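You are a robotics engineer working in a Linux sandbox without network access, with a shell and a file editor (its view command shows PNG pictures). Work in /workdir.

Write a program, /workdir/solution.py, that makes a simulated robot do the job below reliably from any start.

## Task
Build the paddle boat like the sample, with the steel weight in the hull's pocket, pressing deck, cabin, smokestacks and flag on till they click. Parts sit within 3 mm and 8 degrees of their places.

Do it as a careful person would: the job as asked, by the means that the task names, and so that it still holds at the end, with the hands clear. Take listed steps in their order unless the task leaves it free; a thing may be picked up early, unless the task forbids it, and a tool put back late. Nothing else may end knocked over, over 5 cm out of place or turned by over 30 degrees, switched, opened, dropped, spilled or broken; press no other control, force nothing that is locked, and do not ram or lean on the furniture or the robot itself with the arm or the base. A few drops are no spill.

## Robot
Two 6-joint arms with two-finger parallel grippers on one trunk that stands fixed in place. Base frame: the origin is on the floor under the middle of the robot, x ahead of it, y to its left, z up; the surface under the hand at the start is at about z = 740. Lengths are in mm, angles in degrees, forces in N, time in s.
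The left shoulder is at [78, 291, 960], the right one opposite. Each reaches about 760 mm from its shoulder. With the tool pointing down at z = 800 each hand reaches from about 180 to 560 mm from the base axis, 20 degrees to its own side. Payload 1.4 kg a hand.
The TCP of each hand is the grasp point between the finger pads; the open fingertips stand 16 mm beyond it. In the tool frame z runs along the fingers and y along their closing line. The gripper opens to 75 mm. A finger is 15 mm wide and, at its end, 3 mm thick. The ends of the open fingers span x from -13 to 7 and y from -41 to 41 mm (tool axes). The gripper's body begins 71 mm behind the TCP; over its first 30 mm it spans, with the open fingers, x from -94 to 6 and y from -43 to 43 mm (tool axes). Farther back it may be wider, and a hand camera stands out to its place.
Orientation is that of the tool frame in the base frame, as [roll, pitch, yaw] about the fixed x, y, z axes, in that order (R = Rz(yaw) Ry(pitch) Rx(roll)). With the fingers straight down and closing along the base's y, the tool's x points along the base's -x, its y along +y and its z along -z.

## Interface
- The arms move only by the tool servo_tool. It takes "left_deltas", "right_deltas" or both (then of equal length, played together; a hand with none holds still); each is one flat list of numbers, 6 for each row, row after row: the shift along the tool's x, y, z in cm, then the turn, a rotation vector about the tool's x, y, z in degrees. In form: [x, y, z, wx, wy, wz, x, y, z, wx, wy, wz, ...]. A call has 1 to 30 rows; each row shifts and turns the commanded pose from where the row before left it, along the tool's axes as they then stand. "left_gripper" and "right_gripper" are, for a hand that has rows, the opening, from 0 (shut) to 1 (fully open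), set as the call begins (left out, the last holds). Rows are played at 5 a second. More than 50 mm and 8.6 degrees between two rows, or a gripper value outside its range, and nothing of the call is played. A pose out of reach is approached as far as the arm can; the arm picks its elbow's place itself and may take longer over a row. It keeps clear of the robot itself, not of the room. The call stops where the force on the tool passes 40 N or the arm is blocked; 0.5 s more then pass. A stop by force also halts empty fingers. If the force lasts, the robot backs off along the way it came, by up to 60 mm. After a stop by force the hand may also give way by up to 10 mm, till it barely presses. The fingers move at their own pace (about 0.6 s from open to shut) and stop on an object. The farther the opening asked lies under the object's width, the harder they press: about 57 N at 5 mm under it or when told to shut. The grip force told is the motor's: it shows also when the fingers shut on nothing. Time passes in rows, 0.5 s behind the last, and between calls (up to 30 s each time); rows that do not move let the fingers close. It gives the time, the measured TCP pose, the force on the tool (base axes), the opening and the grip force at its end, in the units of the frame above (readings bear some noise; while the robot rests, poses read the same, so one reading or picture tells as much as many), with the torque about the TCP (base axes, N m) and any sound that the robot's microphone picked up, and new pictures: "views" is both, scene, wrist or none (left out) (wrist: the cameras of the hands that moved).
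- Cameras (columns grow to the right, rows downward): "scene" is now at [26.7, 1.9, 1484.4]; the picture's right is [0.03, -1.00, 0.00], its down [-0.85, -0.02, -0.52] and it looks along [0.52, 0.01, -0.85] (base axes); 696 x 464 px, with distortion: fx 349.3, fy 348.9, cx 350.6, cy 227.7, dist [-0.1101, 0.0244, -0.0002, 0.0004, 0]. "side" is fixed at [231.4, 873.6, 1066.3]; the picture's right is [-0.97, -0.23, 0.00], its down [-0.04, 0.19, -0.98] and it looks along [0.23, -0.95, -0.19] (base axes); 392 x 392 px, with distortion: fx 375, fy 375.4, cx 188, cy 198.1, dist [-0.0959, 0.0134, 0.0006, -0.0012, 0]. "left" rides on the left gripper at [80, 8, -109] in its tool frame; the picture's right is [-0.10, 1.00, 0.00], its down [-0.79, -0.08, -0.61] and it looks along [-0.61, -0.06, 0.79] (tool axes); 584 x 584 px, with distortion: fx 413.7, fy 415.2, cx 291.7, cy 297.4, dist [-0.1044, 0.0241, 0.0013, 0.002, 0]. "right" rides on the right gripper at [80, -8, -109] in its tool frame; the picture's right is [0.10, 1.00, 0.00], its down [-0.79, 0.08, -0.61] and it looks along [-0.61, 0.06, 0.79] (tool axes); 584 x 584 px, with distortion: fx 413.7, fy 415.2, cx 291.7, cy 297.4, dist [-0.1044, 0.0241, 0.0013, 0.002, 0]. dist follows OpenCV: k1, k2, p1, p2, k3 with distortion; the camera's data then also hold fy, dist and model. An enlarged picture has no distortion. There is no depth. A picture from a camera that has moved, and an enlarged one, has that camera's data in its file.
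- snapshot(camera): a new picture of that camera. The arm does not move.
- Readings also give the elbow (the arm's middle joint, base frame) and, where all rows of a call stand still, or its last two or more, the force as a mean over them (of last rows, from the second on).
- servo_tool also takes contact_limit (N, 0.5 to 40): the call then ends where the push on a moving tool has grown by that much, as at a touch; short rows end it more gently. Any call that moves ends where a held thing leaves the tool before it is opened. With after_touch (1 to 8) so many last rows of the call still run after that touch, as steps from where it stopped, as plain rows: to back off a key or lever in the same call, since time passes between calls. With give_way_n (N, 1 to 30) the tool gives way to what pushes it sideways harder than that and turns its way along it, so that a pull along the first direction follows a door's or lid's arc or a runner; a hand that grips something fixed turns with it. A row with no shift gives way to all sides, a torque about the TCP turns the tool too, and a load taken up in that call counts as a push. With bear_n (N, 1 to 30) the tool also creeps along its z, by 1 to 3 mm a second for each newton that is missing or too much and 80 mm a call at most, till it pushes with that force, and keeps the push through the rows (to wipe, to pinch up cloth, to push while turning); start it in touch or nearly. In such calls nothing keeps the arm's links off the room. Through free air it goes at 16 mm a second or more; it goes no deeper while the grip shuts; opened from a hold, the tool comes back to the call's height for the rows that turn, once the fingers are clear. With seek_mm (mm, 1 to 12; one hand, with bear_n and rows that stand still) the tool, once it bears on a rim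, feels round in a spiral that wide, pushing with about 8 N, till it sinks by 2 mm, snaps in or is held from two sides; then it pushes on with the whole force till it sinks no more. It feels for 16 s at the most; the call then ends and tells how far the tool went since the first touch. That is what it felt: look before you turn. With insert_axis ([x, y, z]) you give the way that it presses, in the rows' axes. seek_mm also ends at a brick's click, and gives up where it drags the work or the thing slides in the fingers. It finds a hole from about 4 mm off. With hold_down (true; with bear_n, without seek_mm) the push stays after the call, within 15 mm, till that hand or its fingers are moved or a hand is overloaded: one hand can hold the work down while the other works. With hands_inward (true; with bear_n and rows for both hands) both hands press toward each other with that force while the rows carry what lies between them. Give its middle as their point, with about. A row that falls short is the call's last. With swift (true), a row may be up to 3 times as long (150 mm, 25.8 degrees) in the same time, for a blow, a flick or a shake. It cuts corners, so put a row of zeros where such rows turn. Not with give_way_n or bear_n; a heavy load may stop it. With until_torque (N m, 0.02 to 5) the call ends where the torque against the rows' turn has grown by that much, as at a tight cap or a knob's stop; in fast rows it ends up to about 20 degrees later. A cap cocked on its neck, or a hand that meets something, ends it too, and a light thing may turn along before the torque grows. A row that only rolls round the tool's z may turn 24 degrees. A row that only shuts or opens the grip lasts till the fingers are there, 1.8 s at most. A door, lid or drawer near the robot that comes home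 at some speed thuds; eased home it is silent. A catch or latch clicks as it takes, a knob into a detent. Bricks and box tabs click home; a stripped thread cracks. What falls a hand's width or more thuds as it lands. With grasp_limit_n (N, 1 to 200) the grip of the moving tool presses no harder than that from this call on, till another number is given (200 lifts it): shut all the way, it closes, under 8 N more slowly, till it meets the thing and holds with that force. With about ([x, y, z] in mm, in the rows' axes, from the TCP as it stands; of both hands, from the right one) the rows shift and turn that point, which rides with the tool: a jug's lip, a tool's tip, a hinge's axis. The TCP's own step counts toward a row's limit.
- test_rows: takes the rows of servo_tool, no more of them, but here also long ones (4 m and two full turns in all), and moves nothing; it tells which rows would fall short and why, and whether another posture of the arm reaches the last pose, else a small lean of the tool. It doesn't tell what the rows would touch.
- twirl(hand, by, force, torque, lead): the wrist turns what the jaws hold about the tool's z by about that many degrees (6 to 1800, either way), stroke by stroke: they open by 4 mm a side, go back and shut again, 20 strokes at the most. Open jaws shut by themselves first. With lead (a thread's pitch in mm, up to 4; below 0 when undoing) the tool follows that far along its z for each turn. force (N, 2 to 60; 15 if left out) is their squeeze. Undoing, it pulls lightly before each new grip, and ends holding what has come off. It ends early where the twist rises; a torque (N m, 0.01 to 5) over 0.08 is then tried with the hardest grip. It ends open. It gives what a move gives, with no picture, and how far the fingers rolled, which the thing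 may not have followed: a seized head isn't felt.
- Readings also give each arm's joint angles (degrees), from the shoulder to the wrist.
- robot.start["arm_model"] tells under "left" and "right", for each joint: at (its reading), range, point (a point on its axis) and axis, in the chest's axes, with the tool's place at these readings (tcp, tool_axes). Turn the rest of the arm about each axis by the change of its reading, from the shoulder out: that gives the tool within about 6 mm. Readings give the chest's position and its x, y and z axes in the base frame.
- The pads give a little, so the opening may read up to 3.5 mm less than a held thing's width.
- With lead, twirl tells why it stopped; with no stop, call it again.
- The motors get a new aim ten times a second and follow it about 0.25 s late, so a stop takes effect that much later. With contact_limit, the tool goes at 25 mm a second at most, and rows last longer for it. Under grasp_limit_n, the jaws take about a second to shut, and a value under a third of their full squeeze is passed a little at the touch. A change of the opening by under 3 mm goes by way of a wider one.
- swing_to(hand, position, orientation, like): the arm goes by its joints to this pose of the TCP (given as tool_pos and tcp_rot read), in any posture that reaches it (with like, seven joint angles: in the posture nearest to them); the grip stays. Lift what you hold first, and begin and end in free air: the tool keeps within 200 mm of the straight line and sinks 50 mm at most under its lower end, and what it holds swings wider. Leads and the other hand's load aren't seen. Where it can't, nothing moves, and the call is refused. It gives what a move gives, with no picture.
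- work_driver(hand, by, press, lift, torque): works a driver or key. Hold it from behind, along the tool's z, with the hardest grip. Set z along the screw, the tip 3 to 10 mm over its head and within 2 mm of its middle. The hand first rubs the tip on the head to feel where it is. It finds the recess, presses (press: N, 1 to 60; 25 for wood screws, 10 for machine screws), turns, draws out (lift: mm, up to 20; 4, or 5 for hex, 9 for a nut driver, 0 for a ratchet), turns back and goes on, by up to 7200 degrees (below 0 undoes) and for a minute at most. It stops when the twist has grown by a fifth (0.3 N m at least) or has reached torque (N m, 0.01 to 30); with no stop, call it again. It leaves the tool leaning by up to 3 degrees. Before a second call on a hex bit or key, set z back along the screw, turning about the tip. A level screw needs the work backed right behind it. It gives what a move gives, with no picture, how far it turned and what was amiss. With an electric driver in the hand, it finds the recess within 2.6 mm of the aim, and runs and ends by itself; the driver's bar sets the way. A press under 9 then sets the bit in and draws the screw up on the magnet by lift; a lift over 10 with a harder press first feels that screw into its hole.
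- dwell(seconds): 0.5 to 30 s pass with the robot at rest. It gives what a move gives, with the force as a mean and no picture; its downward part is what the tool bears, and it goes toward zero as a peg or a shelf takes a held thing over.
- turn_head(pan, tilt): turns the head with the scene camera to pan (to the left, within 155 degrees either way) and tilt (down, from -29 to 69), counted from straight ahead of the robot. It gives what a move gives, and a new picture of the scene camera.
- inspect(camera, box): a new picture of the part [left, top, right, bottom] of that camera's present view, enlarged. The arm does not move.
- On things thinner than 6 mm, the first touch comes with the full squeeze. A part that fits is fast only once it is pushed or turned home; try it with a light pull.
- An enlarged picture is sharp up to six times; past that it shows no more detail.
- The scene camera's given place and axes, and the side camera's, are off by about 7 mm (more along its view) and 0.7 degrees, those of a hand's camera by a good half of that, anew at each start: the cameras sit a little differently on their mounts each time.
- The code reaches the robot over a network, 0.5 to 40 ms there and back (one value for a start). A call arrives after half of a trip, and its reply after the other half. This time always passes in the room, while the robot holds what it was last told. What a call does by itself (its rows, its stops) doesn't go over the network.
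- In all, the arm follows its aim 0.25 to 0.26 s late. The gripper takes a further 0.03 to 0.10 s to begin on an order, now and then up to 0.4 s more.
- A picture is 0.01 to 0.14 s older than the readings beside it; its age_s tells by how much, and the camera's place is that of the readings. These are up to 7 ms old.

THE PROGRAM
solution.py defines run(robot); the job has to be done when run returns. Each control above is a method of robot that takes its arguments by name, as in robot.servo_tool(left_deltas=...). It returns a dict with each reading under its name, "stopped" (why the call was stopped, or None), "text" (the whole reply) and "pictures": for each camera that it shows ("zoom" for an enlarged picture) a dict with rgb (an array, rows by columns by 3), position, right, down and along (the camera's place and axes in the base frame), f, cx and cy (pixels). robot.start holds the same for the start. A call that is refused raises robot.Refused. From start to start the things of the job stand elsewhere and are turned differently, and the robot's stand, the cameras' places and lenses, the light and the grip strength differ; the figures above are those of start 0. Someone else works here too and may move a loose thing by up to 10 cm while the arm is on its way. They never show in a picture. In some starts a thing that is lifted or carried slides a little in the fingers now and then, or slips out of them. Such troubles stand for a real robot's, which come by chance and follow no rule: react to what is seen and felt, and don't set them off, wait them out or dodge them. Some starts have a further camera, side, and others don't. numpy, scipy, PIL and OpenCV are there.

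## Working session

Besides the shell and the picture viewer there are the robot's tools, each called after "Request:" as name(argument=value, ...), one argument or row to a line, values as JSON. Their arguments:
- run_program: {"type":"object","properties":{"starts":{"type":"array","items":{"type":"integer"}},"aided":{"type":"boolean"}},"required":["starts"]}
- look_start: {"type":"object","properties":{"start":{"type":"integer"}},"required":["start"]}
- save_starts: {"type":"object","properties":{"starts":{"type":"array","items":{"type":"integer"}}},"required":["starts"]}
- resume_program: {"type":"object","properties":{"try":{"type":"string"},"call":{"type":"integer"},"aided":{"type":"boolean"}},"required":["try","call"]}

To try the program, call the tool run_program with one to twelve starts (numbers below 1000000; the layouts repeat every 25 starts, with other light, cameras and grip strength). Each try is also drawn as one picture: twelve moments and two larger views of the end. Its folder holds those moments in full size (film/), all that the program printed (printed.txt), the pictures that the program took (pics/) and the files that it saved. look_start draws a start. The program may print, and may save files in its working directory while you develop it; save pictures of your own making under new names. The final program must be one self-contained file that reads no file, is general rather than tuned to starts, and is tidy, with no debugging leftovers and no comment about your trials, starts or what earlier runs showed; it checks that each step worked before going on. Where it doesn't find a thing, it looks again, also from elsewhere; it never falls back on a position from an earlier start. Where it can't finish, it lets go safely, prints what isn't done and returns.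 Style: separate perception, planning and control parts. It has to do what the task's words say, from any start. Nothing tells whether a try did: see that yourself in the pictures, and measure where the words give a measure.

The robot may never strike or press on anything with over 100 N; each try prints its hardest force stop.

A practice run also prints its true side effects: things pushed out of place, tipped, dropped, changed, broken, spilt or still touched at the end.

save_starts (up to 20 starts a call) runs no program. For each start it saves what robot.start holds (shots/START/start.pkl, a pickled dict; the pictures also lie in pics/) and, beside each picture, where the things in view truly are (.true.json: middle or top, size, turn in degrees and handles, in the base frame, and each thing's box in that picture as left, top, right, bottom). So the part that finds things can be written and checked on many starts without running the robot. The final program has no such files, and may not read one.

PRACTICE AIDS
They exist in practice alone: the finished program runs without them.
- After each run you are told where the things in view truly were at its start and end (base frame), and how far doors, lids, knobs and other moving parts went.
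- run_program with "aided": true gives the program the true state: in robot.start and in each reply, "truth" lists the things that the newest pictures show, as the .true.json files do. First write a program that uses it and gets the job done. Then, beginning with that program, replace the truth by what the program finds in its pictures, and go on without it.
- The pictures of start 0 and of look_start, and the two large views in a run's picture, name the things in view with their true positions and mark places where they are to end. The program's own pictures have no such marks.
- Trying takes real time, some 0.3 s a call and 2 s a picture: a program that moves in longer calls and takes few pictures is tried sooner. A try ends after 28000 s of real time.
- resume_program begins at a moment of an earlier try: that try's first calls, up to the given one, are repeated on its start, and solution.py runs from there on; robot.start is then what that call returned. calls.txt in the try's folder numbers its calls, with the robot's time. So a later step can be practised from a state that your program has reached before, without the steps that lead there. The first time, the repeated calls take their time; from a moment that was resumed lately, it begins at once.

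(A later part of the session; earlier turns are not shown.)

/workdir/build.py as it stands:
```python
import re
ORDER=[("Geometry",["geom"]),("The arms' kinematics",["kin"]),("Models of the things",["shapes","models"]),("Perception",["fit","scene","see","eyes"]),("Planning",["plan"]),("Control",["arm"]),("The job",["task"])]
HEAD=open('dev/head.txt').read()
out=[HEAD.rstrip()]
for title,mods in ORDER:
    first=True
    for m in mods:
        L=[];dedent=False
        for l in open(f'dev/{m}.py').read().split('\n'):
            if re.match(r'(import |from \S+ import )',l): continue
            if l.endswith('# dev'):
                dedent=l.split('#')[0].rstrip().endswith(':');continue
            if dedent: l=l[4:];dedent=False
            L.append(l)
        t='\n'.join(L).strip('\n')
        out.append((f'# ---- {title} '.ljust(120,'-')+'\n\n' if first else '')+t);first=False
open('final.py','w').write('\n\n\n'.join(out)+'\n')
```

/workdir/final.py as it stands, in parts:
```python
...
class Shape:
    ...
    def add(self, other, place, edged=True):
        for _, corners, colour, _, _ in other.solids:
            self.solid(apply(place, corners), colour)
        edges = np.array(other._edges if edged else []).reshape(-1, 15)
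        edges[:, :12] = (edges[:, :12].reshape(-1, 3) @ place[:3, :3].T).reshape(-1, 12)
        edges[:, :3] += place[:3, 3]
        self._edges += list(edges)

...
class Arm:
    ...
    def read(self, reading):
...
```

```bash
cd /workdir; python --version; grep -n "finger_shape\|\.force\b" final.py; cat > lint2.py <<'E'
import dis,sys,builtins,types,importlib.util
spec=importlib.util.spec_from_file_location('m',sys.argv[1]);m=importlib.util.module_from_spec(spec);sys.modules['m']=m;spec.loader.exec_module(m)
code=compile(open(sys.argv[1]).read(),'f','exec');used=set()
def walk(c):
    for i in dis.get_instructions(c):
        if i.opname in('LOAD_GLOBAL','LOAD_NAME'):
            used.add(i.argval)
            if i.opname=='LOAD_GLOBAL' and not hasattr(m,i.argval) and not hasattr(builtins,i.argval): print('UNDEFINED',i.argval,c.co_name)
    for k in c.co_consts:
        if isinstance(k,types.CodeType): walk(k)
walk(code);print('unused',[k for k in vars(m) if k not in used and not k.startswith('__')])
E
python lint2.py final.py; sed -n 330,760p final.py
```

```text
Python 3.13.15
572:def finger_shape(side):
655:FINGERS = {side: finger_shape(side) for side in (-1, 1)}
2233:        self.force = np.array(reading[self.hand + "_contact_force"])
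unused ['run']
        steps = np.diff(np.vstack([profile, profile[:1]]) if hollow else profile, axis=0)
        normals = list(unit(np.c_[steps[:, 1], -steps[:, 0]]))
        around = normals[-1:] + normals if hollow else [(0, 1.0 if rooted else -1.0)] + normals + [(0, 1.0)]
        half = np.pi / sides
        for i, p in enumerate(profile):
            for a in angles[:-1]:
                k = 1 / np.cos(half)
                self.edge(at(p, a - half, k), at(p, a + half, k), facing(around[i], a), facing(around[i + 1], a), colour, count=1)
                if i < len(steps) and abs(normals[i][0]) > 0.1:
                    self.edge(at(p, a, swell), at(p + steps[i], a, swell), facing(normals[i], a - half),
                              facing(normals[i], a + half), colour)
        if hollow:
            for i in range(0, sides, 2):
                self.solid([at(p, a) for p in profile for a in angles[i:i + 3]], colour)
        else:
            self.solid([at(p, a) for p in profile for a in angles[:-1]], colour)

    def polyhedron(self, corners, colour):
        """A convex body with all its sharp edges."""
        corners = np.asarray(corners, float)
        self.solid(corners, colour)
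        hull = ConvexHull(corners)
        for i, others in enumerate(hull.neighbors):
            for j in others[others > i]:
                na, nb = hull.equations[i, :3], hull.equations[j, :3]
                if na @ nb < 0.9999:
                    a, b = corners[np.intersect1d(hull.simplices[i], hull.simplices[j])]
                    self.edge(a, b, na, nb, colour)

    def disc(self, place, radius, colour):
        """A round spot of colour on a face."""
        ring = [apply(place, [radius * np.cos(a), radius * np.sin(a), 0]) for a in np.arange(13) * np.pi / 6]
        for a, b in zip(ring, ring[1:]):
            self.edge(a, b, place[:3, 2], place[:3, 2], colour, mark=True, count=1)
        self.solid([p + h * place[:3, 2] for p in ring[:-1] for h in (-0.2, 0.05)], colour)

    def add(self, other, place, edged=True):
        for _, corners, colour, _, _ in other.solids:
            self.solid(apply(place, corners), colour)
        edges = np.array(other._edges if edged else []).reshape(-1, 15)
        edges[:, :12] = (edges[:, :12].reshape(-1, 3) @ place[:3, :3].T).reshape(-1, 12)
        edges[:, :3] += place[:3, 3]
        self._edges += list(edges)

    def done(self):
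        E = np.array(self._edges).reshape(-1, 15)
        self.points, self.tangents, self.normal_a, self.normal_b = E[:, :3], E[:, 3:6], E[:, 6:9], E[:, 9:12]
        self.colours, self.lengths = E[:, 12].astype(int), E[:, 14]
        self.sharp = (E[:, 13] > 0) | ((self.normal_a * self.normal_b).sum(1) < 0.8)
        self.vertices = np.vstack([s[1] for s in self.solids])
        self.low, self.high = self.vertices.min(0), self.vertices.max(0)
        self.centre = (self.low + self.high) / 2
        self.radius = np.linalg.norm(self.vertices - self.centre, axis=1).max()
        self.centres, self.radii = np.array([s[3] for s in self.solids]), np.array([s[4] for s in self.solids])
        return self

    def cast(self, origin, rays):
        """How far each unit ray goes till it meets the shape, and the colour that it meets."""
        depth, colour = np.full(len(rays), np.inf), np.full(len(rays), -1)
        towards = self.centres - origin
        near = (towards ** 2).sum(1) - (rays @ towards.T) ** 2 < self.radii ** 2
        for k in np.flatnonzero(near.any(0)):
            planes, index = self.solids[k][0], np.flatnonzero(near[:, k])
            slope = rays[index] @ planes[:, :3].T
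            t = -(planes[:, :3] @ origin + planes[:, 3]) / np.where(np.abs(slope) < 1e-9, 1e-9, slope)
            enter, leave = np.where(slope < 0, t, -np.inf).max(1), np.where(slope < 0, np.inf, t).min(1)
            hit = (enter < leave) & (enter > 0) & (enter < depth[index])
            depth[index[hit]], colour[index[hit]] = enter[hit], self.solids[k][2]
        return depth, colour

    @cached_property
    def skin(self):
        """Points all over the surface, about 2 mm apart."""
        points = []
        for solid in self.solids:
            for triangle in solid[1][ConvexHull(solid[1]).simplices]:
                sides = np.linalg.norm(np.roll(triangle, 1, 0) - np.roll(triangle, 2, 0), axis=1)
                tip, a, b = np.roll(triangle, -sides.argmin(), 0)
                u, v = np.meshgrid(*[np.linspace(0, 1, int(n / 1.8) + 2) for n in (sides.max(), sides.min())])
                points.append((tip + u[..., None] * (a - tip + v[..., None] * (b - a))).reshape(-1, 3))
        return thinned(np.vstack([self.vertices] + points), 2.0)


def thinned(points, spacing):
    cells = np.floor(points / spacing).astype(np.int64) @ [1, 4096, 4096 ** 2]
    return points[np.unique(cells, return_index=True)[1]]


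def merged(pieces):
    """One shape out of pieces: each a shape, its place and, if given, whether its edges are to be matched."""
    whole = Shape()
    for piece in pieces:
        whole.add(*piece)
    return whole.done()


def rectangle(x0, x1, y0, y1):
    return np.array([[x0, y0], [x1, y0], [x1, y1], [x0, y1]], float)


def inset(outline, by):
    """A counter-clockwise outline moved inward."""
    steps = np.roll(outline, -1, 0) - outline
    after = unit(np.c_[-steps[:, 1], steps[:, 0]])
    before = np.roll(after, 1, 0)
    return outline + by * (before + after) / (1 + (before * after).sum(1))[:, None]


def peg(radius, low, high, bevel):
    return [(radius, low), (radius, high - bevel[1]), (radius - bevel[0], high)]


# All places are in the hull's frame: origin on the board under its middle, x to the bow, y away from the robot.
BOARD_HEIGHT = 752.0
BOARD, TABLE = (-371.0, 383.0, -135.0, 119.5), (-393.0, 490.0, -178.0, 170.0)
TABLE_TOP = -12.0
SAMPLE = shift(249.0, 70.0)
HALF_OUTLINE = np.array([(-77, 21), (-69, 29), (23, 29), (51, 21), (71, 8), (77, 2)], float)
OUTLINE = np.vstack([HALF_OUTLINE * [1, -1], HALF_OUTLINE[::-1]])
AXLE_X = -19.0


def hull_shape():
    shape, inner = Shape(3.0), inset(OUTLINE, 3.0)
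    foot, floor, notch, flare, top = 0.6, 3.4, 16.6, 25.0, 27.6
    shape.slab(OUTLINE, foot, floor, BLUE)
    shape.rim(OUTLINE, foot, BLUE, up=-1.0)
    shape.corners(OUTLINE, foot, top, BLUE)
    shape.rim(inner, floor, BLUE, outward=-1.0)
    for a, b, c, d in zip(OUTLINE, np.roll(OUTLINE, -1, 0), np.roll(inner, -1, 0), inner):
        normal = np.array([b[1] - a[1], a[0] - b[0], 0])
        if a[1] != b[1]:
            shape.slab([a, b, c, d], foot, top, BLUE)
            shape.edge([*a, top], [*b, top], [0, 0, 1], normal, BLUE)
            shape.edge([*d, top], [*c, top], [0, 0, 1], -normal, BLUE)
            continue
        shape.slab(rectangle(AXLE_X - 4, AXLE_X + 4, a[1], d[1]), foot, notch, BLUE)
        for ends in ((a, d), (b, c)):
            side = np.sign(ends[0][0] - AXLE_X)
            cut = [(AXLE_X + 7.3 * side, top), (AXLE_X + 4 * side, flare), (AXLE_X + 4 * side, notch), (AXLE_X, notch)]
            shape.solid([[x, end[1], z] for end in ends
                         for x, z in cut[:2] + [(cut[1][0], foot), (end[0], foot), (end[0], top)]], BLUE)
            for end, facing in zip(ends, (normal, -normal)):
                for (x0, z0), (x1, z1) in zip([(end[0], top)] + cut, cut):
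                    shape.edge([x0, end[1], z0], [x1, end[1], z1], [side * (z1 - z0), 0, side * (x0 - x1)], facing, BLUE)
    bracket = np.array([(23.4, -12.4), (23.4, 12.4), (12.3, 12.4), (12.3, 9.7), (20.7, 9.7), (20.7, -9.7),
                        (12.3, -9.7), (12.3, -12.4)])
    for side in (-1, 1):
        shape.rim(bracket * side + [AXLE_X, 0], 7.3, BLUE)
        for wall in (rectangle(20.7, 23.4, -12.4, 12.4), rectangle(12.3, 20.7, 9.7, 12.4), rectangle(12.3, 20.7, -12.4, -9.7)):
            shape.slab(wall * side + [AXLE_X, 0], foot, 7.3, BLUE)
        shape.slab(rectangle(77.5, 84, -14, 14) * side, 0, 8, WOOD)
        for x in (-56, 14):
            shape.slab(rectangle(x - 9, x + 9, 29.5 * side, 36.5 * side), 0, 8, WOOD)
    return shape.done()


def weight_shape():
    shape = Shape()
    corners = np.array([(x, y, z) for x in (-1, 1) for y in (-1, 1) for z in (-1, 1)])
    shape.polyhedron(np.vstack([corners * ((20, 9, 5.5) - 0.6 * bevel) for bevel in 1 - np.eye(3)]), STEEL)
    return shape.done()


def axle_shape():
    shape = Shape(2.5)
    shape.lathe([(3, -32), (3, 32)], STEEL, turn(0, -90), sides=16)
    for end in (turn(0, -90), turn(0, 90)):
        shape.lathe([(18, 32), (18, 34)], RED, end, sides=32)
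        shape.lathe([(18, 44), (18, 46)], RED, end, sides=32)
        shape.solid(apply(end, [[16 * np.cos(a), 16 * np.sin(a), z] for a in np.arange(8) * np.pi / 4 for z in (32, 46)]), RED)
    return shape.done()


def deck_shape():
    shape = Shape(3.0)
    shape.prism(OUTLINE, -2, 0, WHITE)
    shape.slab(inset(OUTLINE, 3.5), -6, -2, WHITE)
    shape.prism(rectangle(-28.8, 14.8, -13.9, 13.9), 0, 11.7, WHITE, rooted=True)
    shape.lathe(peg(3.9, 0, 17.7, (1.1, 1.5)), WHITE, shift(-59), rooted=True, sides=16)
    shape.lathe(peg(3.0, 0, 8.8, (1.1, 1.5)), WHITE, shift(45), rooted=True, sides=16)
    return shape.done()


def ring_shape():
    shape = Shape()
    shape.lathe([(12, -5), (14, -3), (14, 3), (12, 5), (7.5, 5), (5.5, 3), (5.5, -3), (7.5, -5)], ORANGE, hollow=True, sides=32)
    return shape.done()


def cabin_shape():
    shape = Shape(2.5)
    shape.prism(rectangle(-25.9, 25.9, -18, 18), 0.4, 21.8, YELLOW)
    shape.prism(rectangle(-28, 28, -20, 20), 21.8, 23.7, YELLOW)
    for side in (-1, 1):
        shape.lathe(peg(3.9, 23.7, 32.2, (1.15, 2.1)), YELLOW, shift(15 * side), rooted=True, sides=12)
        for x in (-14, 0, 14):
            shape.disc(shift(x, 18.4 * side, 13.1) @ turn(0, -90 * side), 4.65, NAVY)
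        for y in (-7, 7):
            shape.disc(shift(26.3 * side, y, 13.1) @ turn(1, 90 * side), 4.65, NAVY)
    return shape.done()


def stack_shape():
    shape = Shape()
    shape.lathe([(8.9, 0.1), (8.9, 21.9)], RED, sides=32)
    shape.lathe([(9.47, 21.9), (9.47, 26.7), (9.1, 27.05)], BLACK, sides=32)
    return shape.done()


def flag_shape():
    shape = Shape()
    shape.lathe([(8.05, 0.1), (8.05, 14.9)], WHITE)
    shape.lathe(peg(2.0, 14.9, 47, (0.8, 1.0)), WHITE, rooted=True, sides=16)
    shape.polyhedron([[x, y, z] for y in (-1, 1) for x, z in ((1.5, 29.1), (1.5, 45.1), (21.3, 38.1))], GREEN)
    return shape.done()


def fittings_shape():
    """The low things that are fixed to the board, and the next kit's board."""
    shape = Shape()
    shape.slab(rectangle(TABLE[0] - 60, TABLE[0], *BOARD[2:]), TABLE_TOP, 0, WOOD)
    for x in (-296, -272):
        shape.slab(rectangle(x - 2.5, x + 2.5, -97, -3), 0, 3, WOOD)
    shape.slab(rectangle(272, 279, -63, -56), 0, 7, WOOD)
    shape.slab(rectangle(233, 305, -1, 17), 0, 0.2, WHITE)
    return shape.done()


def plate_shape():
    """The plate that the robot's arms stand on, in the base frame. It can reach over the table."""
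    shape = Shape()
    shape.slab(rectangle(-400, 165, -435, 435), 840, 860, GREY)
    return shape.done()


# A finger's sections along the tool's z: z, front x, back x, and inner and outer y beyond half the opening.
FINGER = np.array([(-60, 8.3, -92.8, 2.8, 23.6), (-50, 7.9, -66.1, 2.1, 21.4), (-35, 7.5, -46.9, 1.2, 15.5),
                   (-20, 7.3, -35.2, 0.76, 9.2), (-8, 6.8, -25.4, 0.3, 5.75), (2, 6.9, -17.3, -0.1, 4.2),
                   (10, 7.0, -10.6, 0.0, 2.7), (15.8, 5.7, -5.1, 0.0, 2.5)])


def finger_shape(side):
    shape = Shape()
    rings = [np.array([[front, side * inner, z], [front, side * outer, z], [back, side * outer, z], [back, side * inner, z]])
             for z, front, back, inner, outer in FINGER]
    for a, b in zip(rings, rings[1:]):
        shape.solid(np.vstack([a, b]), GREY)
        faces = [np.array([a[k - 1], a[k], b[k], b[k - 1]]) for k in range(4)]
        normals = [np.cross(f[2] - f[0], f[3] - f[1]) for f in faces]
        normals = [n * np.sign(n @ (f.mean(0) - np.vstack([a, b]).mean(0))) for n, f in zip(normals, faces)]
        for k in range(4):
            shape.edge(a[k], b[k], normals[k], normals[(k + 1) % 4], GREY, count=6)
            if b is rings[-1]:
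                shape.edge(b[k - 1], b[k], normals[k], [0, 0, 1], GREY, count=3)
    return shape.done()


def carriage_shape():
    shape = Shape()
    shape.slab(rectangle(-95, 11, -70, 70), -105, -57, GREY)
    return shape.done()


def turns(axis, step):
    return [turn(axis, a) for a in range(0, 360, step)]


UPRIGHT = np.eye(4)


@dataclass(eq=False)
class Hold:
    """A place on a part for the two pads, described with the part turned as it lies."""
    headings: tuple     # of the closing line, from y
    width: float
    band: tuple         # the heights between which the pads touch
    tips: float         # the height that the fingertips reach down to
    at: tuple = (0, 0)
    cost: float = 0.0
    firm: bool = True   # false where the hold only serves to move the part to a better place
    rest: np.ndarray = None


@dataclass(eq=False)
class Kind:
    """What the parts of one kind share."""
    name: str
    shape: Shape
    twins: np.ndarray               # the turns that leave it the same
    rests: tuple = (UPRIGHT,)       # the ways in which it can lie
    folds: int = 1                  # how often its outline repeats in a full turn when upright; 0 if it is round
    spot: tuple = ()                # the colour that it is found by, and the middle of that colour
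    areas: tuple = ()               # the least and the most of that colour that shows, in square millimetres
    faces: tuple = ()               # for pale parts: rest, outline and middle of the face that is then on top
    tries: int = 3                  # how many guesses at a sighting are worth refining
    blur: float = 0.4               # how wide its edges look
    plain: float = 0.72             # the score of a fit from which on no better one is sought
    sure: float = 0.55              # the least score of a find
    holds: tuple = ()
    skews: tuple = (0,)             # how far it may be left to the shutting pads to turn it
    lean_limit: float = 0.0         # how far it may lean when let go, and still fall into its rest
    lead: float = 0.0               # the depth of its fit
    bite: float = 2.0               # how far it must have sunk to count as started in its fit
    play: float = 0.8               # how far off it may come to its fit
    hover: float = 5.0              # how far over its fit it is lined up
    clicks: bool = False
    axis: int = None                # the axis that it is round about, if any

    def headings(self, rest):
        folds = self.folds if rest is UPRIGHT else 1
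        return range(0, 360 // folds, 15) if folds else [0]

    def lean(self, M):
        """The angle between a pose and the nearest way to lie flat."""
        ups = np.array([rest[2, :3] for rest in self.rests]) @ self.twins[:, :3, :3]
        return np.degrees(np.arccos(min(1.0, (ups @ M[2, :3]).max())))


def both(first, second):
    return np.array([a @ b for a in first for b in second])


ALL_ROUND = tuple(range(0, 360, 15))
HULL, FITTINGS, PLATE, CARRIAGE = hull_shape(), fittings_shape(), plate_shape(), carriage_shape()
FINGERS = {side: finger_shape(side) for side in (-1, 1)}
ON_EDGE, ON_END, LYING_DOWN = turn(0, 90), turn(1, 85), turn(1, 88.7)
FALLEN_FLAG = tuple(turn(1, 90) @ turn(2, a) for a in (-70, 70, 180))
WEIGHT = Kind("steel weight", weight_shape(), both(turns(2, 180), turns(0, 180)), (UPRIGHT, ON_EDGE), 2, tries=4,
              blur=1.2, plain=0.93, sure=0.8,
              faces=((UPRIGHT, rectangle(-20, 20, -9, 9), (0, 0, 5.5)), (ON_EDGE, rectangle(-20, 20, -5.5, 5.5), (0, 9, 0))),
              holds=(Hold((0,), 18, (-5.5, 5.5), -2.5),
                     Hold((90,), 40, (-5.5, 5.5), 0.7, cost=0.5),
                     Hold((90,), 40, (-5.5, 5.5), -3.0, cost=0.3),
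                     Hold((90,), 40, (-9, 9), 0.0, cost=0.5, firm=False, rest=ON_EDGE),
                     Hold((0,), 11, (-9, 9), 0.0, cost=0.5, firm=False, rest=ON_EDGE)),
              skews=(0, -15, 15, -30, 30), lean_limit=40.0, lead=4.0, bite=2.5, play=1.1)
AXLE = Kind("paddle wheel axle", axle_shape(), both(turns(2, 180), turns(1, 10)), spot=(RED, (0, 39, 0)), areas=(250, 1500),
            tries=2, lead=25.6, play=1.6, axis=1,
            holds=(Hold((90,), 6, (-1, 1), -3.8),
                   Hold((90,), 36, (-2, 2), -6.0, (0, 39), 4.0),
                   Hold((90, 270), 36, (-2, 2), -6.0, (0, 45), 6.0)))
DECK = Kind("deck", deck_shape(), UPRIGHT[None], faces=((UPRIGHT, OUTLINE, (0, 0, 0)),),
            holds=(Hold((0, 180), 28, (0, 11), 2.6, (-7, 0)),
                   Hold((90, 270), 44, (0, 11), 2.6, (-7, 0)),
                   Hold(ALL_ROUND, 8, (0, 16), 3.0, (-59, 0), 2.5, False),
                   Hold(ALL_ROUND, 6, (0, 7), 1.8, (45, 0), 3.5, False),
                   Hold(ALL_ROUND[::2], 8, (11, 16), 12.0, (-59, 0), 5.0, False)),
            lean_limit=30.0, lead=4.0, bite=0.4, hover=9.0, clicks=True)
RING = Kind("life ring", ring_shape(), both(turns(0, 180), turns(2, 15)), folds=0, spot=(ORANGE, (0, 0, 0)), areas=(150, 1100),
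            holds=(Hold((0,), 28, (-3, 3), -2.4), Hold((0,), 28, (-3, 3), -0.5, cost=0.8)),
            lean_limit=30.0, lead=18.0, play=1.4, axis=2)
CABIN = Kind("cabin", cabin_shape(), np.array(turns(2, 180)), (UPRIGHT, turn(0, 85), ON_END), 2,
             spot=(YELLOW, (0, 0, 14)), areas=(500, 4000),
             holds=(Hold((0,), 40, (21, 24), 11.0),
                    Hold((90,), 56, (21, 24), 13.0, cost=0.3),
                    Hold(ALL_ROUND, 8, (24, 30), 26.0, (15, 0), 2.5, False),
                    Hold((90, 270), 56, (-18, 18), 0.0, (0, -20), 1.0, False, turn(0, 85)),
                    Hold((0, 180), 40, (-26, 26), 8.0, (20, 0), 1.0, False, ON_END)),
             lean_limit=25.0, lead=12.0, clicks=True)
STACK = Kind("smokestack", stack_shape(), np.array(turns(2, 15)), (UPRIGHT, LYING_DOWN), 0, spot=(RED, (0, 0, 10)), areas=(25, 600),
             holds=(Hold((0,), 19, (0, 27), 9.0),
                    Hold((0,), 19, (0, 27), 16.0, cost=0.4),
                    Hold((0,), 19, (0, 27), 21.0, cost=2.0, firm=False),
                    Hold((0, 180), 19, (-2, 2), -4.5, (20, 0), 1.0, False, LYING_DOWN),
                    Hold((90, 270), 27, (-8, 8), 0.0, (13.5, 0), 1.5, False, LYING_DOWN)),
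             lean_limit=15.0, lead=8.5, clicks=True, axis=2)
FLAG = Kind("flag", flag_shape(), UPRIGHT[None], (UPRIGHT,) + FALLEN_FLAG, spot=(GREEN, (8, 0, 37.5)), areas=(8, 260), tries=8,
            holds=(Hold(ALL_ROUND, 16, (0, 15), 6.0),
                   Hold(ALL_ROUND, 16, (0, 15), 8.0, cost=0.5),
                   *(Hold((0, 180), 16, (-2, 2), -4.0, (x, 0), 1.0, False, rest) for rest in FALLEN_FLAG for x in (9, 13))),
            lean_limit=15.0, lead=9.0, bite=3.0, clicks=True)
DECK_TOP, ROOF_TOP = 30.0, 54.0
BUILD_ORDER = [(WEIGHT, shift(AXLE_X, 0, 8.5)), (AXLE, shift(AXLE_X, 0, 20)), (DECK, shift(z=DECK_TOP)),
               (RING, shift(-59, 0, DECK_TOP + 5)), (CABIN, shift(-7, 0, DECK_TOP)), (STACK, shift(-22, 0, ROOF_TOP)),
               (STACK, shift(8, 0, ROOF_TOP)), (FLAG, shift(45, 0, DECK_TOP))]
SAMPLE_BOAT = merged([(HULL, SAMPLE)] + [(kind.shape, SAMPLE @ seat) for kind, seat in BUILD_ORDER[1:]])
EMPTY_HULL = Kind("hull", HULL, UPRIGHT[None], spot=(BLUE, (-5, 0, 14)), areas=(3000, 13000))


# ---- Perception ------------------------------------------------------------------------------------------------------

class Pose:
    """A frame to be estimated, with its prior: a standard deviation for each of its own six axes, or a covariance."""

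    def __init__(self, M, spread=None):
        self.M, self.prior = M.copy(), M.copy()
        spread = np.asarray(spread, float) if spread is not None else None
        self.information = None if spread is None else np.diag(spread ** -2.0) if spread.ndim == 1 else np.linalg.inv(spread)
        self.covariance = None


def compose(chain):
    M = np.eye(4)
    for link in chain:
        M = M @ (link.M if isinstance(link, Pose) else link)
    return M


def reported_pose(data):
    u, _, vt = np.linalg.svd(np.array([data["right"], data["down"], data["along"]]).T)
    return frame(u @ vt, data["position"])


class Picture:
    """An image with its pinhole model and the chain of frames that places its camera."""

    def __init__(self, data, chain=None, white=(1.0, 1.0, 1.0)):
        self.f, self.centre = float(data["f"]), np.array([data["cx"], data["cy"]], float) - PIXEL_ORIGIN
        rgb = np.ascontiguousarray(data["rgb"])
        if "dist" in data:
            seen = np.array([[self.f, 0, self.centre[0]], [0, data["fy"], self.centre[1]], [0, 0, 1]])
            ideal = np.array([[self.f, 0, self.centre[0]], [0, self.f, self.centre[1]], [0, 0, 1]])
            rgb = cv2.undistort(rgb, seen, np.asarray(data["dist"], float), None, ideal)
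        self.rgb = rgb
        self.size = np.array(rgb.shape[1::-1])
        self.image = cv2.GaussianBlur(rgb.astype(np.float32) / np.float32(white), (0, 0), 0.7)
        self.reported = reported_pose(data)
        self.chain = chain if chain is not None else [self.reported]

    @property
    def camera(self):
        return compose(self.chain)

    def pixels(self, local):
        return local[..., :2] / np.maximum(local[..., 2:], 1.0) * self.f + self.centre

    def project(self, points):
        return self.pixels(apply(inverse(self.camera), points))

    def rays(self, pixels):
```

```bash
cd /workdir; sed -i 's/^        self.force = np.array(reading\[self.hand + "_contact_force"\])$/&  # dev/' dev/arm.py; python build.py; python lint2.py final.py; grep -n "\.force\b" final.py; cp final.py solution.py; cp final.py /tmp/final_v4.py
```

```text
unused ['run']
```

Request:
run_program(
  starts=[365,366,367,368,369,370,371,372,373,374,375,376],
  aided=false,
)

```text
start 365: the program ran to its end; ended at 396 s after 271 calls; force stops 0; side effects: none; picture: runs/062_start365/film.png
truly, at the start (base frame, mm): steel weight middle [655.0, -16.0, 757.0], turned -38.0 degrees; paddle wheel axle middle [487.0, -193.0, 770.0], turned -11.0 degrees; orange life ring middle [218.0, -553.0, 757.0], turned 1.0 degrees; white deck middle [702.0, -275.0, 764.0], turned 53.0 degrees; yellow cabin middle [735.0, -105.0, 768.0], turned -13.0 degrees; red smokestack middle [243.0, -411.0, 765.0], turned 89.0 degrees; red smokestack middle [395.0, -247.0, 765.0], turned 28.0 degrees; green flag middle [341.0, -304.0, 775.0], turned 28.0 degrees; sample boat middle [355.0, -557.0, 793.0], turned -135.0 degrees; blue hull middle [482.0, -331.0,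 766.0], turned -135.0 degrees; boat work board middle [472.0, -330.0, 750.0], turned -135.0 degrees
truly, at the end (base frame, mm): steel weight middle [497.0, -317.0, 761.0], turned -135.0 degrees; paddle wheel axle middle [497.0, -317.0, 772.0], turned -135.0 degrees; orange life ring middle [524.0, -290.0, 788.0], turned 108.0 degrees; white deck middle [482.0, -331.0, 788.0], turned -135.0 degrees; yellow cabin middle [487.0, -326.0, 799.0], turned 45.0 degrees; red smokestack middle [477.0, -336.0, 821.0], turned 164.0 degrees; red smokestack middle [498.0, -315.0, 821.0], turned 13.0 degrees; green flag middle [446.0, -367.0, 807.0], turned -135.0 degrees
The boat is built.

start 366: the program ran to its end; ended at 441 s after 294 calls; force stops 0; side effects: none; picture: runs/062_start366/film.png
truly, at the start (base frame, mm): steel weight middle [421.0, 13.0, 749.0], turned -105.0 degrees; paddle wheel axle middle [478.0, 60.0, 770.0], turned 179.0 degrees; orange life ring middle [504.0, -60.0, 757.0], turned 13.0 degrees; white deck middle [659.0, 97.0, 764.0], turned -83.0 degrees; yellow cabin middle [472.0, 309.0, 768.0], turned 173.0 degrees; red smokestack middle [462.0, -337.0, 765.0], turned 108.0 degrees; red smokestack middle [464.0, -250.0, 765.0], turned 77.0 degrees; green flag middle [540.0, -205.0, 775.0], turned -164.0 degrees; boat work board middle [568.0, -50.0, 750.0], turned -90.0 degrees; blue hull middle [575.0, -44.0, 766.0], turned -90.0 degrees; sample boat middle [645.0, -293.0, 793.0], turned -90.0 degrees
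truly, at the end (base frame, mm): steel weight middle [574.0, -26.0, 761.0], turned -90.0 degrees; paddle wheel axle middle [574.0, -25.0, 772.0], turned 90.0 degrees; orange life ring middle [574.0, 16.0, 788.0], turned -24.0 degrees; white deck middle [574.0, -44.0, 788.0], turned -90.0 degrees; yellow cabin middle [574.0, -37.0, 799.0], turned 90.0 degrees; red smokestack middle [574.0, -52.0, 821.0], turned 178.0 degrees; red smokestack middle [574.0, -22.0, 821.0], turned 105.0 degrees; green flag middle [575.0, -96.0, 807.0], turned -88.0 degrees
The boat is built.

start 367: the program ran to its end; ended at 509 s after 315 calls; force stops 0; side effects: none; picture: runs/062_start367/film.png
truly, at the start (base frame, mm): steel weight middle [497.0, 50.0, 757.0], turned 36.0 degrees; paddle wheel axle middle [552.0, 264.0, 770.0], turned 65.0 degrees; orange life ring middle [541.0, -199.0, 757.0], turned 75.0 degrees; white deck middle [695.0, 236.0, 764.0], turned -93.0 degrees; yellow cabin middle [478.0, 163.0, 765.0], turned 64.0 degrees; red smokestack middle [526.0, -317.0, 765.0], turned 63.0 degrees; red smokestack middle [617.0, -120.0, 765.0], turned -125.0 degrees; green flag middle [587.0, -312.0, 775.0], turned 30.0 degrees; red pennant middle [520.0, 445.0, 782.0], turned -90.0 degrees; red pennant middle [520.0, 508.0, 782.0], turned -90.0 degrees; purple pail middle [522.0, 582.0, 766.0], turned -90.0 degrees; yellow hopper middle [590.0, 448.0, 773.0], turned -90.0 degrees; green sieve middle [582.0, 543.0, 760.0], turned -90.0 degrees; white catch pan middle [530.0, 655.0, 760.0], turned -2.0 degrees; boat work board middle [618.0, 0.0, 750.0], turned -90.0 degrees; blue hull middle [625.0, 6.0, 766.0], turned -90.0 degrees
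truly, at the end (base frame, mm): steel weight middle [624.0, 26.0, 761.0], turned 90.0 degrees; paddle wheel axle middle [625.0, 25.0, 772.0], turned 90.0 degrees; orange life ring middle [623.0, 65.0, 788.0], turned 91.0 degrees; white deck middle [624.0, 6.0, 788.0], turned -90.0 degrees; yellow cabin middle [624.0, 13.0, 799.0], turned 90.0 degrees; red smokestack middle [624.0, -2.0, 821.0], turned 110.0 degrees; red smokestack middle [625.0, 28.0, 821.0], turned -110.0 degrees; green flag middle [624.0, -45.0, 807.0], turned -90.0 degrees
Setback: the deck is not where it was.
The boat is built.

start 368: the program ran to its end; ended at 423 s after 288 calls; force stops 0; side effects: none; picture: runs/062_start368/film.png
truly, at the start (base frame, mm): steel weight middle [319.0, 66.0, 749.0], turned 78.0 degrees; paddle wheel axle middle [351.0, 341.0, 765.0], turned -90.0 degrees; orange life ring middle [540.0, -4.0, 757.0], turned 158.0 degrees; white deck middle [610.0, 152.0, 760.0], turned -91.0 degrees; yellow cabin middle [552.0, 327.0, 768.0], turned 168.0 degrees; red smokestack middle [380.0, -17.0, 765.0], turned 50.0 degrees; red smokestack middle [414.0, -331.0, 765.0], turned -73.0 degrees; green flag middle [332.0, -300.0, 763.0], turned 35.0 degrees; blue hull middle [475.0, 6.0, 766.0], turned -90.0 degrees; boat work board middle [468.0, 0.0, 750.0], turned -90.0 degrees; red pennant middle [370.0, 445.0, 782.0], turned -90.0 degrees; yellow hopper middle [440.0, 448.0, 773.0], turned -90.0 degrees; sample boat middle [545.0, -243.0, 793.0], turned -90.0 degrees; red pennant middle [370.0, 508.0, 782.0], turned -90.0 degrees; sample mill middle [543.0, 489.0, 878.0], turned -90.0 degrees
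truly, at the end (base frame, mm): steel weight middle [474.0, 25.0, 761.0], turned 89.0 degrees; paddle wheel axle middle [477.0, 25.0, 772.0], turned -90.0 degrees; orange life ring middle [475.0, 65.0, 788.0], turned 145.0 degrees; white deck middle [475.0, 6.0, 788.0], turned -90.0 degrees; yellow cabin middle [475.0, 13.0, 799.0], turned 90.0 degrees; red smokestack middle [475.0, 28.0, 821.0], turned 63.0 degrees; red smokestack middle [475.0, -2.0, 821.0], turned -17.0 degrees; green flag middle [475.0, -46.0, 807.0], turned -89.0 degrees; red pennant middle [370.0, 445.0, 782.0], turned -90.0 degrees; yellow hopper middle [440.0, 448.0, 773.0], turned -90.0 degrees
The boat is built.

start 369: the program ran to its end; ended at 651 s after 368 calls; force stops 0; side effects: none; picture: runs/062_start369/film.png
truly, at the start (base frame, mm): steel weight middle [448.0, -39.0, 757.0], turned -125.0 degrees; paddle wheel axle middle [473.0, 351.0, 770.0], turned -19.0 degrees; orange life ring middle [540.0, -305.0, 757.0], turned -99.0 degrees; white deck middle [617.0, 341.0, 764.0], turned 123.0 degrees; yellow cabin middle [469.0, 122.0, 768.0], turned 175.0 degrees; red smokestack middle [689.0, 146.0, 765.0], turned 142.0 degrees; red smokestack middle [426.0, -202.0, 749.0], turned -92.0 degrees; green flag middle [666.0, -74.0, 775.0], turned -153.0 degrees; red pennant middle [470.0, 495.0, 782.0], turned -90.0 degrees; red pennant middle [470.0, 558.0, 782.0], turned -90.0 degrees; yellow hopper middle [540.0, 498.0, 773.0], turned -90.0 degrees; purple pail middle [472.0, 632.0, 766.0], turned -90.0 degrees; green sieve middle [532.0, 593.0, 760.0], turned -90.0 degrees; sample boat middle [645.0, -193.0, 793.0], turned -90.0 degrees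; white catch pan middle [480.0, 705.0, 760.0], turned -2.0 degrees; sample mill middle [643.0, 539.0, 878.0], turned -90.0 degrees
truly, at the end (base frame, mm): steel weight middle [575.0, 76.0, 761.0], turned -90.0 degrees; paddle wheel axle middle [575.0, 75.0, 772.0], turned -92.0 degrees; orange life ring middle [575.0, 117.0, 788.0], turned -40.0 degrees; white deck middle [575.0, 56.0, 788.0], turned -90.0 degrees; yellow cabin middle [486.0, 84.0, 768.0], turned -141.0 degrees; red smokestack middle [498.0, 93.0, 790.0], turned 110.0 degrees; red smokestack middle [480.0, 191.0, 761.0], turned -39.0 degrees; green flag middle [666.0, -74.0, 775.0], turned -153.0 degrees
Setback: stopped in row 2 (left hand): the arm was blocked; the commanded pose is now the measured one.
Setback: the smokestack is not where it was.
Setback: the smokestack is not where it was.
Setback: the smokestack is not where it was.
Setback: the smokestack is not where it was.
Setback: the smokestack is not where it was.
Stopped: the smokestack could not be fitted.
Not done: smokestack, smokestack, flag.

start 370: the program ran to its end; ended at 359 s after 250 calls; force stops 0; side effects: none; picture: runs/062_start370/film.png
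truly, at the start (base frame, mm): steel weight middle [319.0, 158.0, 745.0], turned 114.0 degrees; paddle wheel axle middle [467.0, 244.0, 770.0], turned -27.0 degrees; orange life ring middle [558.0, -71.0, 757.0], turned 96.0 degrees; white deck middle [557.0, 166.0, 764.0], turned -95.0 degrees; yellow cabin middle [463.0, 82.0, 768.0], turned 0.0 degrees; red smokestack middle [356.0, -153.0, 765.0], turned 11.0 degrees; red smokestack middle [378.0, -368.0, 765.0], turned 3.0 degrees; green flag middle [317.0, -257.0, 763.0], turned 173.0 degrees; blue hull middle [475.0, -44.0, 766.0], turned -90.0 degrees; boat work board middle [468.0, -50.0, 750.0], turned -90.0 degrees; sample boat middle [545.0, -293.0, 793.0], turned -90.0 degrees; red pennant middle [370.0, 395.0, 782.0], turned -90.0 degrees; yellow hopper middle [440.0, 398.0, 773.0], turned -90.0 degrees
truly, at the end (base frame, mm): steel weight middle [474.0, -26.0, 761.0], turned 90.0 degrees; paddle wheel axle middle [474.0, -26.0, 772.0], turned -90.0 degrees; orange life ring middle [474.0, 14.0, 788.0], turned 80.0 degrees; white deck middle [475.0, -44.0, 788.0], turned -90.0 degrees; yellow cabin middle [474.0, -37.0, 799.0], turned -90.0 degrees; red smokestack middle [475.0, -22.0, 821.0], turned 10.0 degrees; red smokestack middle [474.0, -52.0, 821.0], turned 80.0 degrees; green flag middle [475.0, -96.0, 807.0], turned -90.0 degrees; red pennant middle [370.0, 395.0, 782.0], turned -90.0 degrees; yellow hopper middle [440.0, 398.0, 773.0], turned -90.0 degrees; sample mill middle [543.0, 439.0, 878.0], turned -90.0 degrees; red pennant middle [370.0, 458.0, 782.0], turned -90.0 degrees
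Setback: the cabin is not where it was.
The boat is built.

start 371: the program ran to its end; ended at 563 s after 371 calls; force stops 0; side effects: none; picture: runs/062_start371/film.png
truly, at the start (base frame, mm): steel weight middle [637.0, 73.0, 757.0], turned 40.0 degrees; paddle wheel axle middle [475.0, 41.0, 770.0], turned 170.0 degrees; orange life ring middle [569.0, -277.0, 757.0], turned -19.0 degrees; white deck middle [622.0, 159.0, 764.0], turned -160.0 degrees; yellow cabin middle [455.0, 236.0, 768.0], turned 46.0 degrees; red smokestack middle [488.0, -39.0, 765.0], turned -113.0 degrees; red smokestack middle [476.0, -164.0, 765.0], turned 123.0 degrees; green flag middle [481.0, -339.0, 775.0], turned 52.0 degrees; blue hull middle [575.0, -44.0, 766.0], turned -90.0 degrees; boat work board middle [568.0, -50.0, 750.0], turned -90.0 degrees; sample boat middle [645.0, -293.0, 793.0], turned -90.0 degrees; red pennant middle [470.0, 395.0, 782.0], turned -90.0 degrees; yellow hopper middle [540.0, 398.0, 773.0], turned -90.0 degrees
truly, at the end (base frame, mm): steel weight middle [574.0, -24.0, 761.0], turned 90.0 degrees; paddle wheel axle middle [575.0, -24.0, 772.0], turned 90.0 degrees; orange life ring middle [575.0, 14.0, 788.0], turned 24.0 degrees; white deck middle [575.0, -43.0, 788.0], turned -90.0 degrees; yellow cabin middle [575.0, -36.0, 799.0], turned 90.0 degrees; red smokestack middle [575.0, -21.0, 821.0], turned -115.0 degrees; red smokestack middle [575.0, -51.0, 821.0], turned 156.0 degrees; green flag middle [574.0, -95.0, 807.0], turned -89.0 degrees
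The boat is built.

start 372: the program ran to its end; ended at 460 s after 300 calls; force stops 0; side effects: none; picture: runs/062_start372/film.png
truly, at the start (base frame, mm): steel weight middle [510.0, 233.0, 757.0], turned -130.0 degrees; paddle wheel axle middle [542.0, 396.0, 770.0], turned -105.0 degrees; orange life ring middle [525.0, -171.0, 757.0], turned 2.0 degrees; white deck middle [731.0, 332.0, 764.0], turned -53.0 degrees; yellow cabin middle [735.0, 152.0, 768.0], turned 145.0 degrees; red smokestack middle [464.0, -160.0, 753.0], turned 155.0 degrees; red smokestack middle [553.0, -315.0, 765.0], turned 65.0 degrees; green flag middle [470.0, -63.0, 763.0], turned 171.0 degrees; red pennant middle [520.0, 495.0, 782.0], turned -90.0 degrees; red pennant middle [520.0, 558.0, 782.0], turned -90.0 degrees; yellow hopper middle [590.0, 498.0, 773.0], turned -90.0 degrees; green sieve middle [582.0, 593.0, 760.0], turned -90.0 degrees; white catch pan middle [530.0, 705.0, 760.0], turned -2.0 degrees; boat work board middle [618.0, 50.0, 750.0], turned -90.0 degrees; sample boat middle [695.0, -193.0, 793.0], turned -90.0 degrees; blue hull middle [625.0, 56.0, 766.0], turned -90.0 degrees
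truly, at the end (base frame, mm): steel weight middle [626.0, 77.0, 761.0], turned -90.0 degrees; paddle wheel axle middle [626.0, 76.0, 772.0], turned -90.0 degrees; orange life ring middle [625.0, 116.0, 788.0], turned 3.0 degrees; white deck middle [625.0, 57.0, 788.0], turned -90.0 degrees; yellow cabin middle [625.0, 64.0, 799.0], turned 90.0 degrees; red smokestack middle [625.0, 79.0, 821.0], turned -176.0 degrees; red smokestack middle [625.0, 49.0, 821.0], turned 113.0 degrees; green flag middle [624.0, 5.0, 807.0], turned -91.0 degrees
The boat is built.

start 373: the program ran to its end; ended at 419 s after 275 calls; force stops 0; side effects: none; picture: runs/062_start373/film.png
truly, at the start (base frame, mm): steel weight middle [433.0, 204.0, 757.0], turned -135.0 degrees; paddle wheel axle middle [535.0, 376.0, 770.0], turned -10.0 degrees; orange life ring middle [392.0, 25.0, 757.0], turned 98.0 degrees; white deck middle [603.0, 67.0, 762.0], turned 57.0 degrees; yellow cabin middle [609.0, 311.0, 764.0], turned 159.0 degrees; red smokestack middle [358.0, 128.0, 765.0], turned -35.0 degrees; red smokestack middle [397.0, -84.0, 765.0], turned 110.0 degrees; green flag middle [324.0, -187.0, 763.0], turned 141.0 degrees; boat work board middle [467.0, 50.0, 750.0], turned -90.0 degrees; blue hull middle [475.0, 56.0, 766.0], turned -90.0 degrees; sample boat middle [545.0, -193.0, 793.0], turned -90.0 degrees; red pennant middle [370.0, 495.0, 782.0], turned -90.0 degrees; yellow hopper middle [440.0, 498.0, 773.0], turned -90.0 degrees; red pennant middle [370.0, 558.0, 782.0], turned -90.0 degrees; sample mill middle [543.0, 539.0, 878.0], turned -90.0 degrees; green sieve middle [432.0, 593.0, 760.0], turned -90.0 degrees
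truly, at the end (base frame, mm): steel weight middle [474.0, 75.0, 761.0], turned 90.0 degrees; paddle wheel axle middle [474.0, 75.0, 772.0], turned -90.0 degrees; orange life ring middle [474.0, 115.0, 788.0], turned -170.0 degrees; white deck middle [474.0, 56.0, 788.0], turned -90.0 degrees; yellow cabin middle [474.0, 63.0, 799.0], turned 90.0 degrees; red smokestack middle [474.0, 78.0, 821.0], turned -36.0 degrees; red smokestack middle [474.0, 48.0, 821.0], turned 93.0 degrees; green flag middle [474.0, 4.0, 807.0], turned -90.0 degrees
The boat is built.

start 374: the program ran to its end; ended at 433 s after 301 calls; force stops 0; side effects: none; picture: runs/062_start374/film.png
truly, at the start (base frame, mm): steel weight middle [626.0, 250.0, 757.0], turned 160.0 degrees; paddle wheel axle middle [484.0, 268.0, 770.0], turned -98.0 degrees; orange life ring middle [382.0, -166.0, 752.0], turned -154.0 degrees; white deck middle [642.0, 132.0, 764.0], turned 109.0 degrees; yellow cabin middle [615.0, 332.0, 768.0], turned 57.0 degrees; red smokestack middle [455.0, 116.0, 765.0], turned -4.0 degrees; red smokestack middle [406.0, -227.0, 765.0], turned -37.0 degrees; green flag middle [437.0, -134.0, 775.0], turned -67.0 degrees; blue hull middle [525.0, 56.0, 766.0], turned -90.0 degrees; boat work board middle [518.0, 50.0, 750.0], turned -90.0 degrees; red pennant middle [420.0, 495.0, 782.0], turned -90.0 degrees; yellow hopper middle [490.0, 498.0, 773.0], turned -90.0 degrees; sample boat middle [595.0, -193.0, 793.0], turned -90.0 degrees; red pennant middle [420.0, 558.0, 782.0], turned -90.0 degrees; sample mill middle [593.0, 539.0, 878.0], turned -90.0 degrees
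truly, at the end (base frame, mm): steel weight middle [524.0, 76.0, 761.0], turned 90.0 degrees; paddle wheel axle middle [525.0, 75.0, 772.0], turned -90.0 degrees; orange life ring middle [525.0, 115.0, 788.0], turned -41.0 degrees; white deck middle [524.0, 56.0, 788.0], turned -90.0 degrees; yellow cabin middle [524.0, 63.0, 799.0], turned 90.0 degrees; red smokestack middle [524.0, 78.0, 821.0], turned -2.0 degrees; red smokestack middle [524.0, 48.0, 821.0], turned 10.0 degrees; green flag middle [524.0, 4.0, 807.0], turned -89.0 degrees
The boat is built.

start 375: the program ran to its end; ended at 333 s after 233 calls; force stops 0; side effects: none; picture: runs/062_start375/film.png
truly, at the start (base frame, mm): steel weight middle [358.0, 34.0, 757.0], turned -34.0 degrees; paddle wheel axle middle [408.0, 253.0, 770.0], turned 130.0 degrees; orange life ring middle [375.0, 105.0, 757.0], turned -118.0 degrees; white deck middle [591.0, 246.0, 764.0], turned -102.0 degrees; yellow cabin middle [465.0, 232.0, 768.0], turned -85.0 degrees; red smokestack middle [342.0, -89.0, 765.0], turned 144.0 degrees; red smokestack middle [466.0, -278.0, 765.0], turned -60.0 degrees; green flag middle [392.0, -266.0, 775.0], turned 78.0 degrees; red pennant middle [370.0, 495.0, 782.0], turned -90.0 degrees; red pennant middle [370.0, 558.0, 782.0], turned -90.0 degrees; yellow hopper middle [440.0, 498.0, 773.0], turned -90.0 degrees; purple pail middle [372.0, 632.0, 766.0], turned -90.0 degrees; green sieve middle [432.0, 593.0, 760.0], turned -90.0 degrees; boat work board middle [468.0, 50.0, 750.0], turned -90.0 degrees; blue hull middle [475.0, 56.0, 766.0], turned -90.0 degrees; sample boat middle [545.0, -193.0, 793.0], turned -90.0 degrees
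truly, at the end (base frame, mm): steel weight middle [474.0, 74.0, 761.0], turned -90.0 degrees; paddle wheel axle middle [474.0, 75.0, 772.0], turned 90.0 degrees; orange life ring middle [473.0, 115.0, 788.0], turned -162.0 degrees; white deck middle [474.0, 56.0, 788.0], turned -90.0 degrees; yellow cabin middle [474.0, 63.0, 799.0], turned -90.0 degrees; red smokestack middle [474.0, 78.0, 821.0], turned 174.0 degrees; red smokestack middle [474.0, 48.0, 821.0], turned 3.0 degrees; green flag middle [475.0, 4.0, 807.0], turned -89.0 degrees; red pennant middle [370.0, 495.0, 782.0], turned -90.0 degrees
The boat is built.

start 376: the program ran to its end; ended at 369 s after 255 calls; force stops 0; side effects: none; picture: runs/062_start376/film.png
truly, at the start (base frame, mm): steel weight middle [377.0, 96.0, 753.0], turned 144.0 degrees; paddle wheel axle middle [674.0, -35.0, 758.0], turned -7.0 degrees; orange life ring middle [459.0, -395.0, 757.0], turned 172.0 degrees; white deck middle [595.0, 136.0, 764.0], turned -93.0 degrees; yellow cabin middle [669.0, 171.0, 756.0], turned -80.0 degrees; red smokestack middle [419.0, -117.0, 765.0], turned 36.0 degrees; red smokestack middle [422.0, -294.0, 765.0], turned -95.0 degrees; green flag middle [365.0, -217.0, 763.0], turned -41.0 degrees; red pennant middle [420.0, 408.0, 782.0], turned -90.0 degrees; red pennant middle [420.0, 345.0, 782.0], turned -90.0 degrees; purple pail middle [422.0, 482.0, 766.0], turned -90.0 degrees; yellow hopper middle [490.0, 348.0, 773.0], turned -90.0 degrees; green sieve middle [482.0, 443.0, 760.0], turned -90.0 degrees; white catch pan middle [430.0, 555.0, 760.0], turned -2.0 degrees; sample mill middle [593.0, 389.0, 878.0], turned -90.0 degrees;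 boat work board middle [518.0, -100.0, 750.0], turned -90.0 degrees
truly, at the end (base frame, mm): steel weight middle [524.0, -74.0, 761.0], turned 89.0 degrees; paddle wheel axle middle [526.0, -73.0, 772.0], turned -90.0 degrees; orange life ring middle [525.0, -34.0, 788.0], turned -112.0 degrees; white deck middle [524.0, -93.0, 788.0], turned -90.0 degrees; yellow cabin middle [525.0, -86.0, 799.0], turned -90.0 degrees; red smokestack middle [525.0, -71.0, 821.0], turned 34.0 degrees; red smokestack middle [524.0, -101.0, 821.0], turned -36.0 degrees; green flag middle [524.0, -145.0, 807.0], turned -90.0 degrees; red pennant middle [420.0, 345.0, 782.0], turned -90.0 degrees; red pennant middle [420.0, 408.0, 782.0], turned -90.0 degrees; yellow hopper middle [490.0, 348.0, 773.0], turned -90.0 degrees
The boat is built.
```

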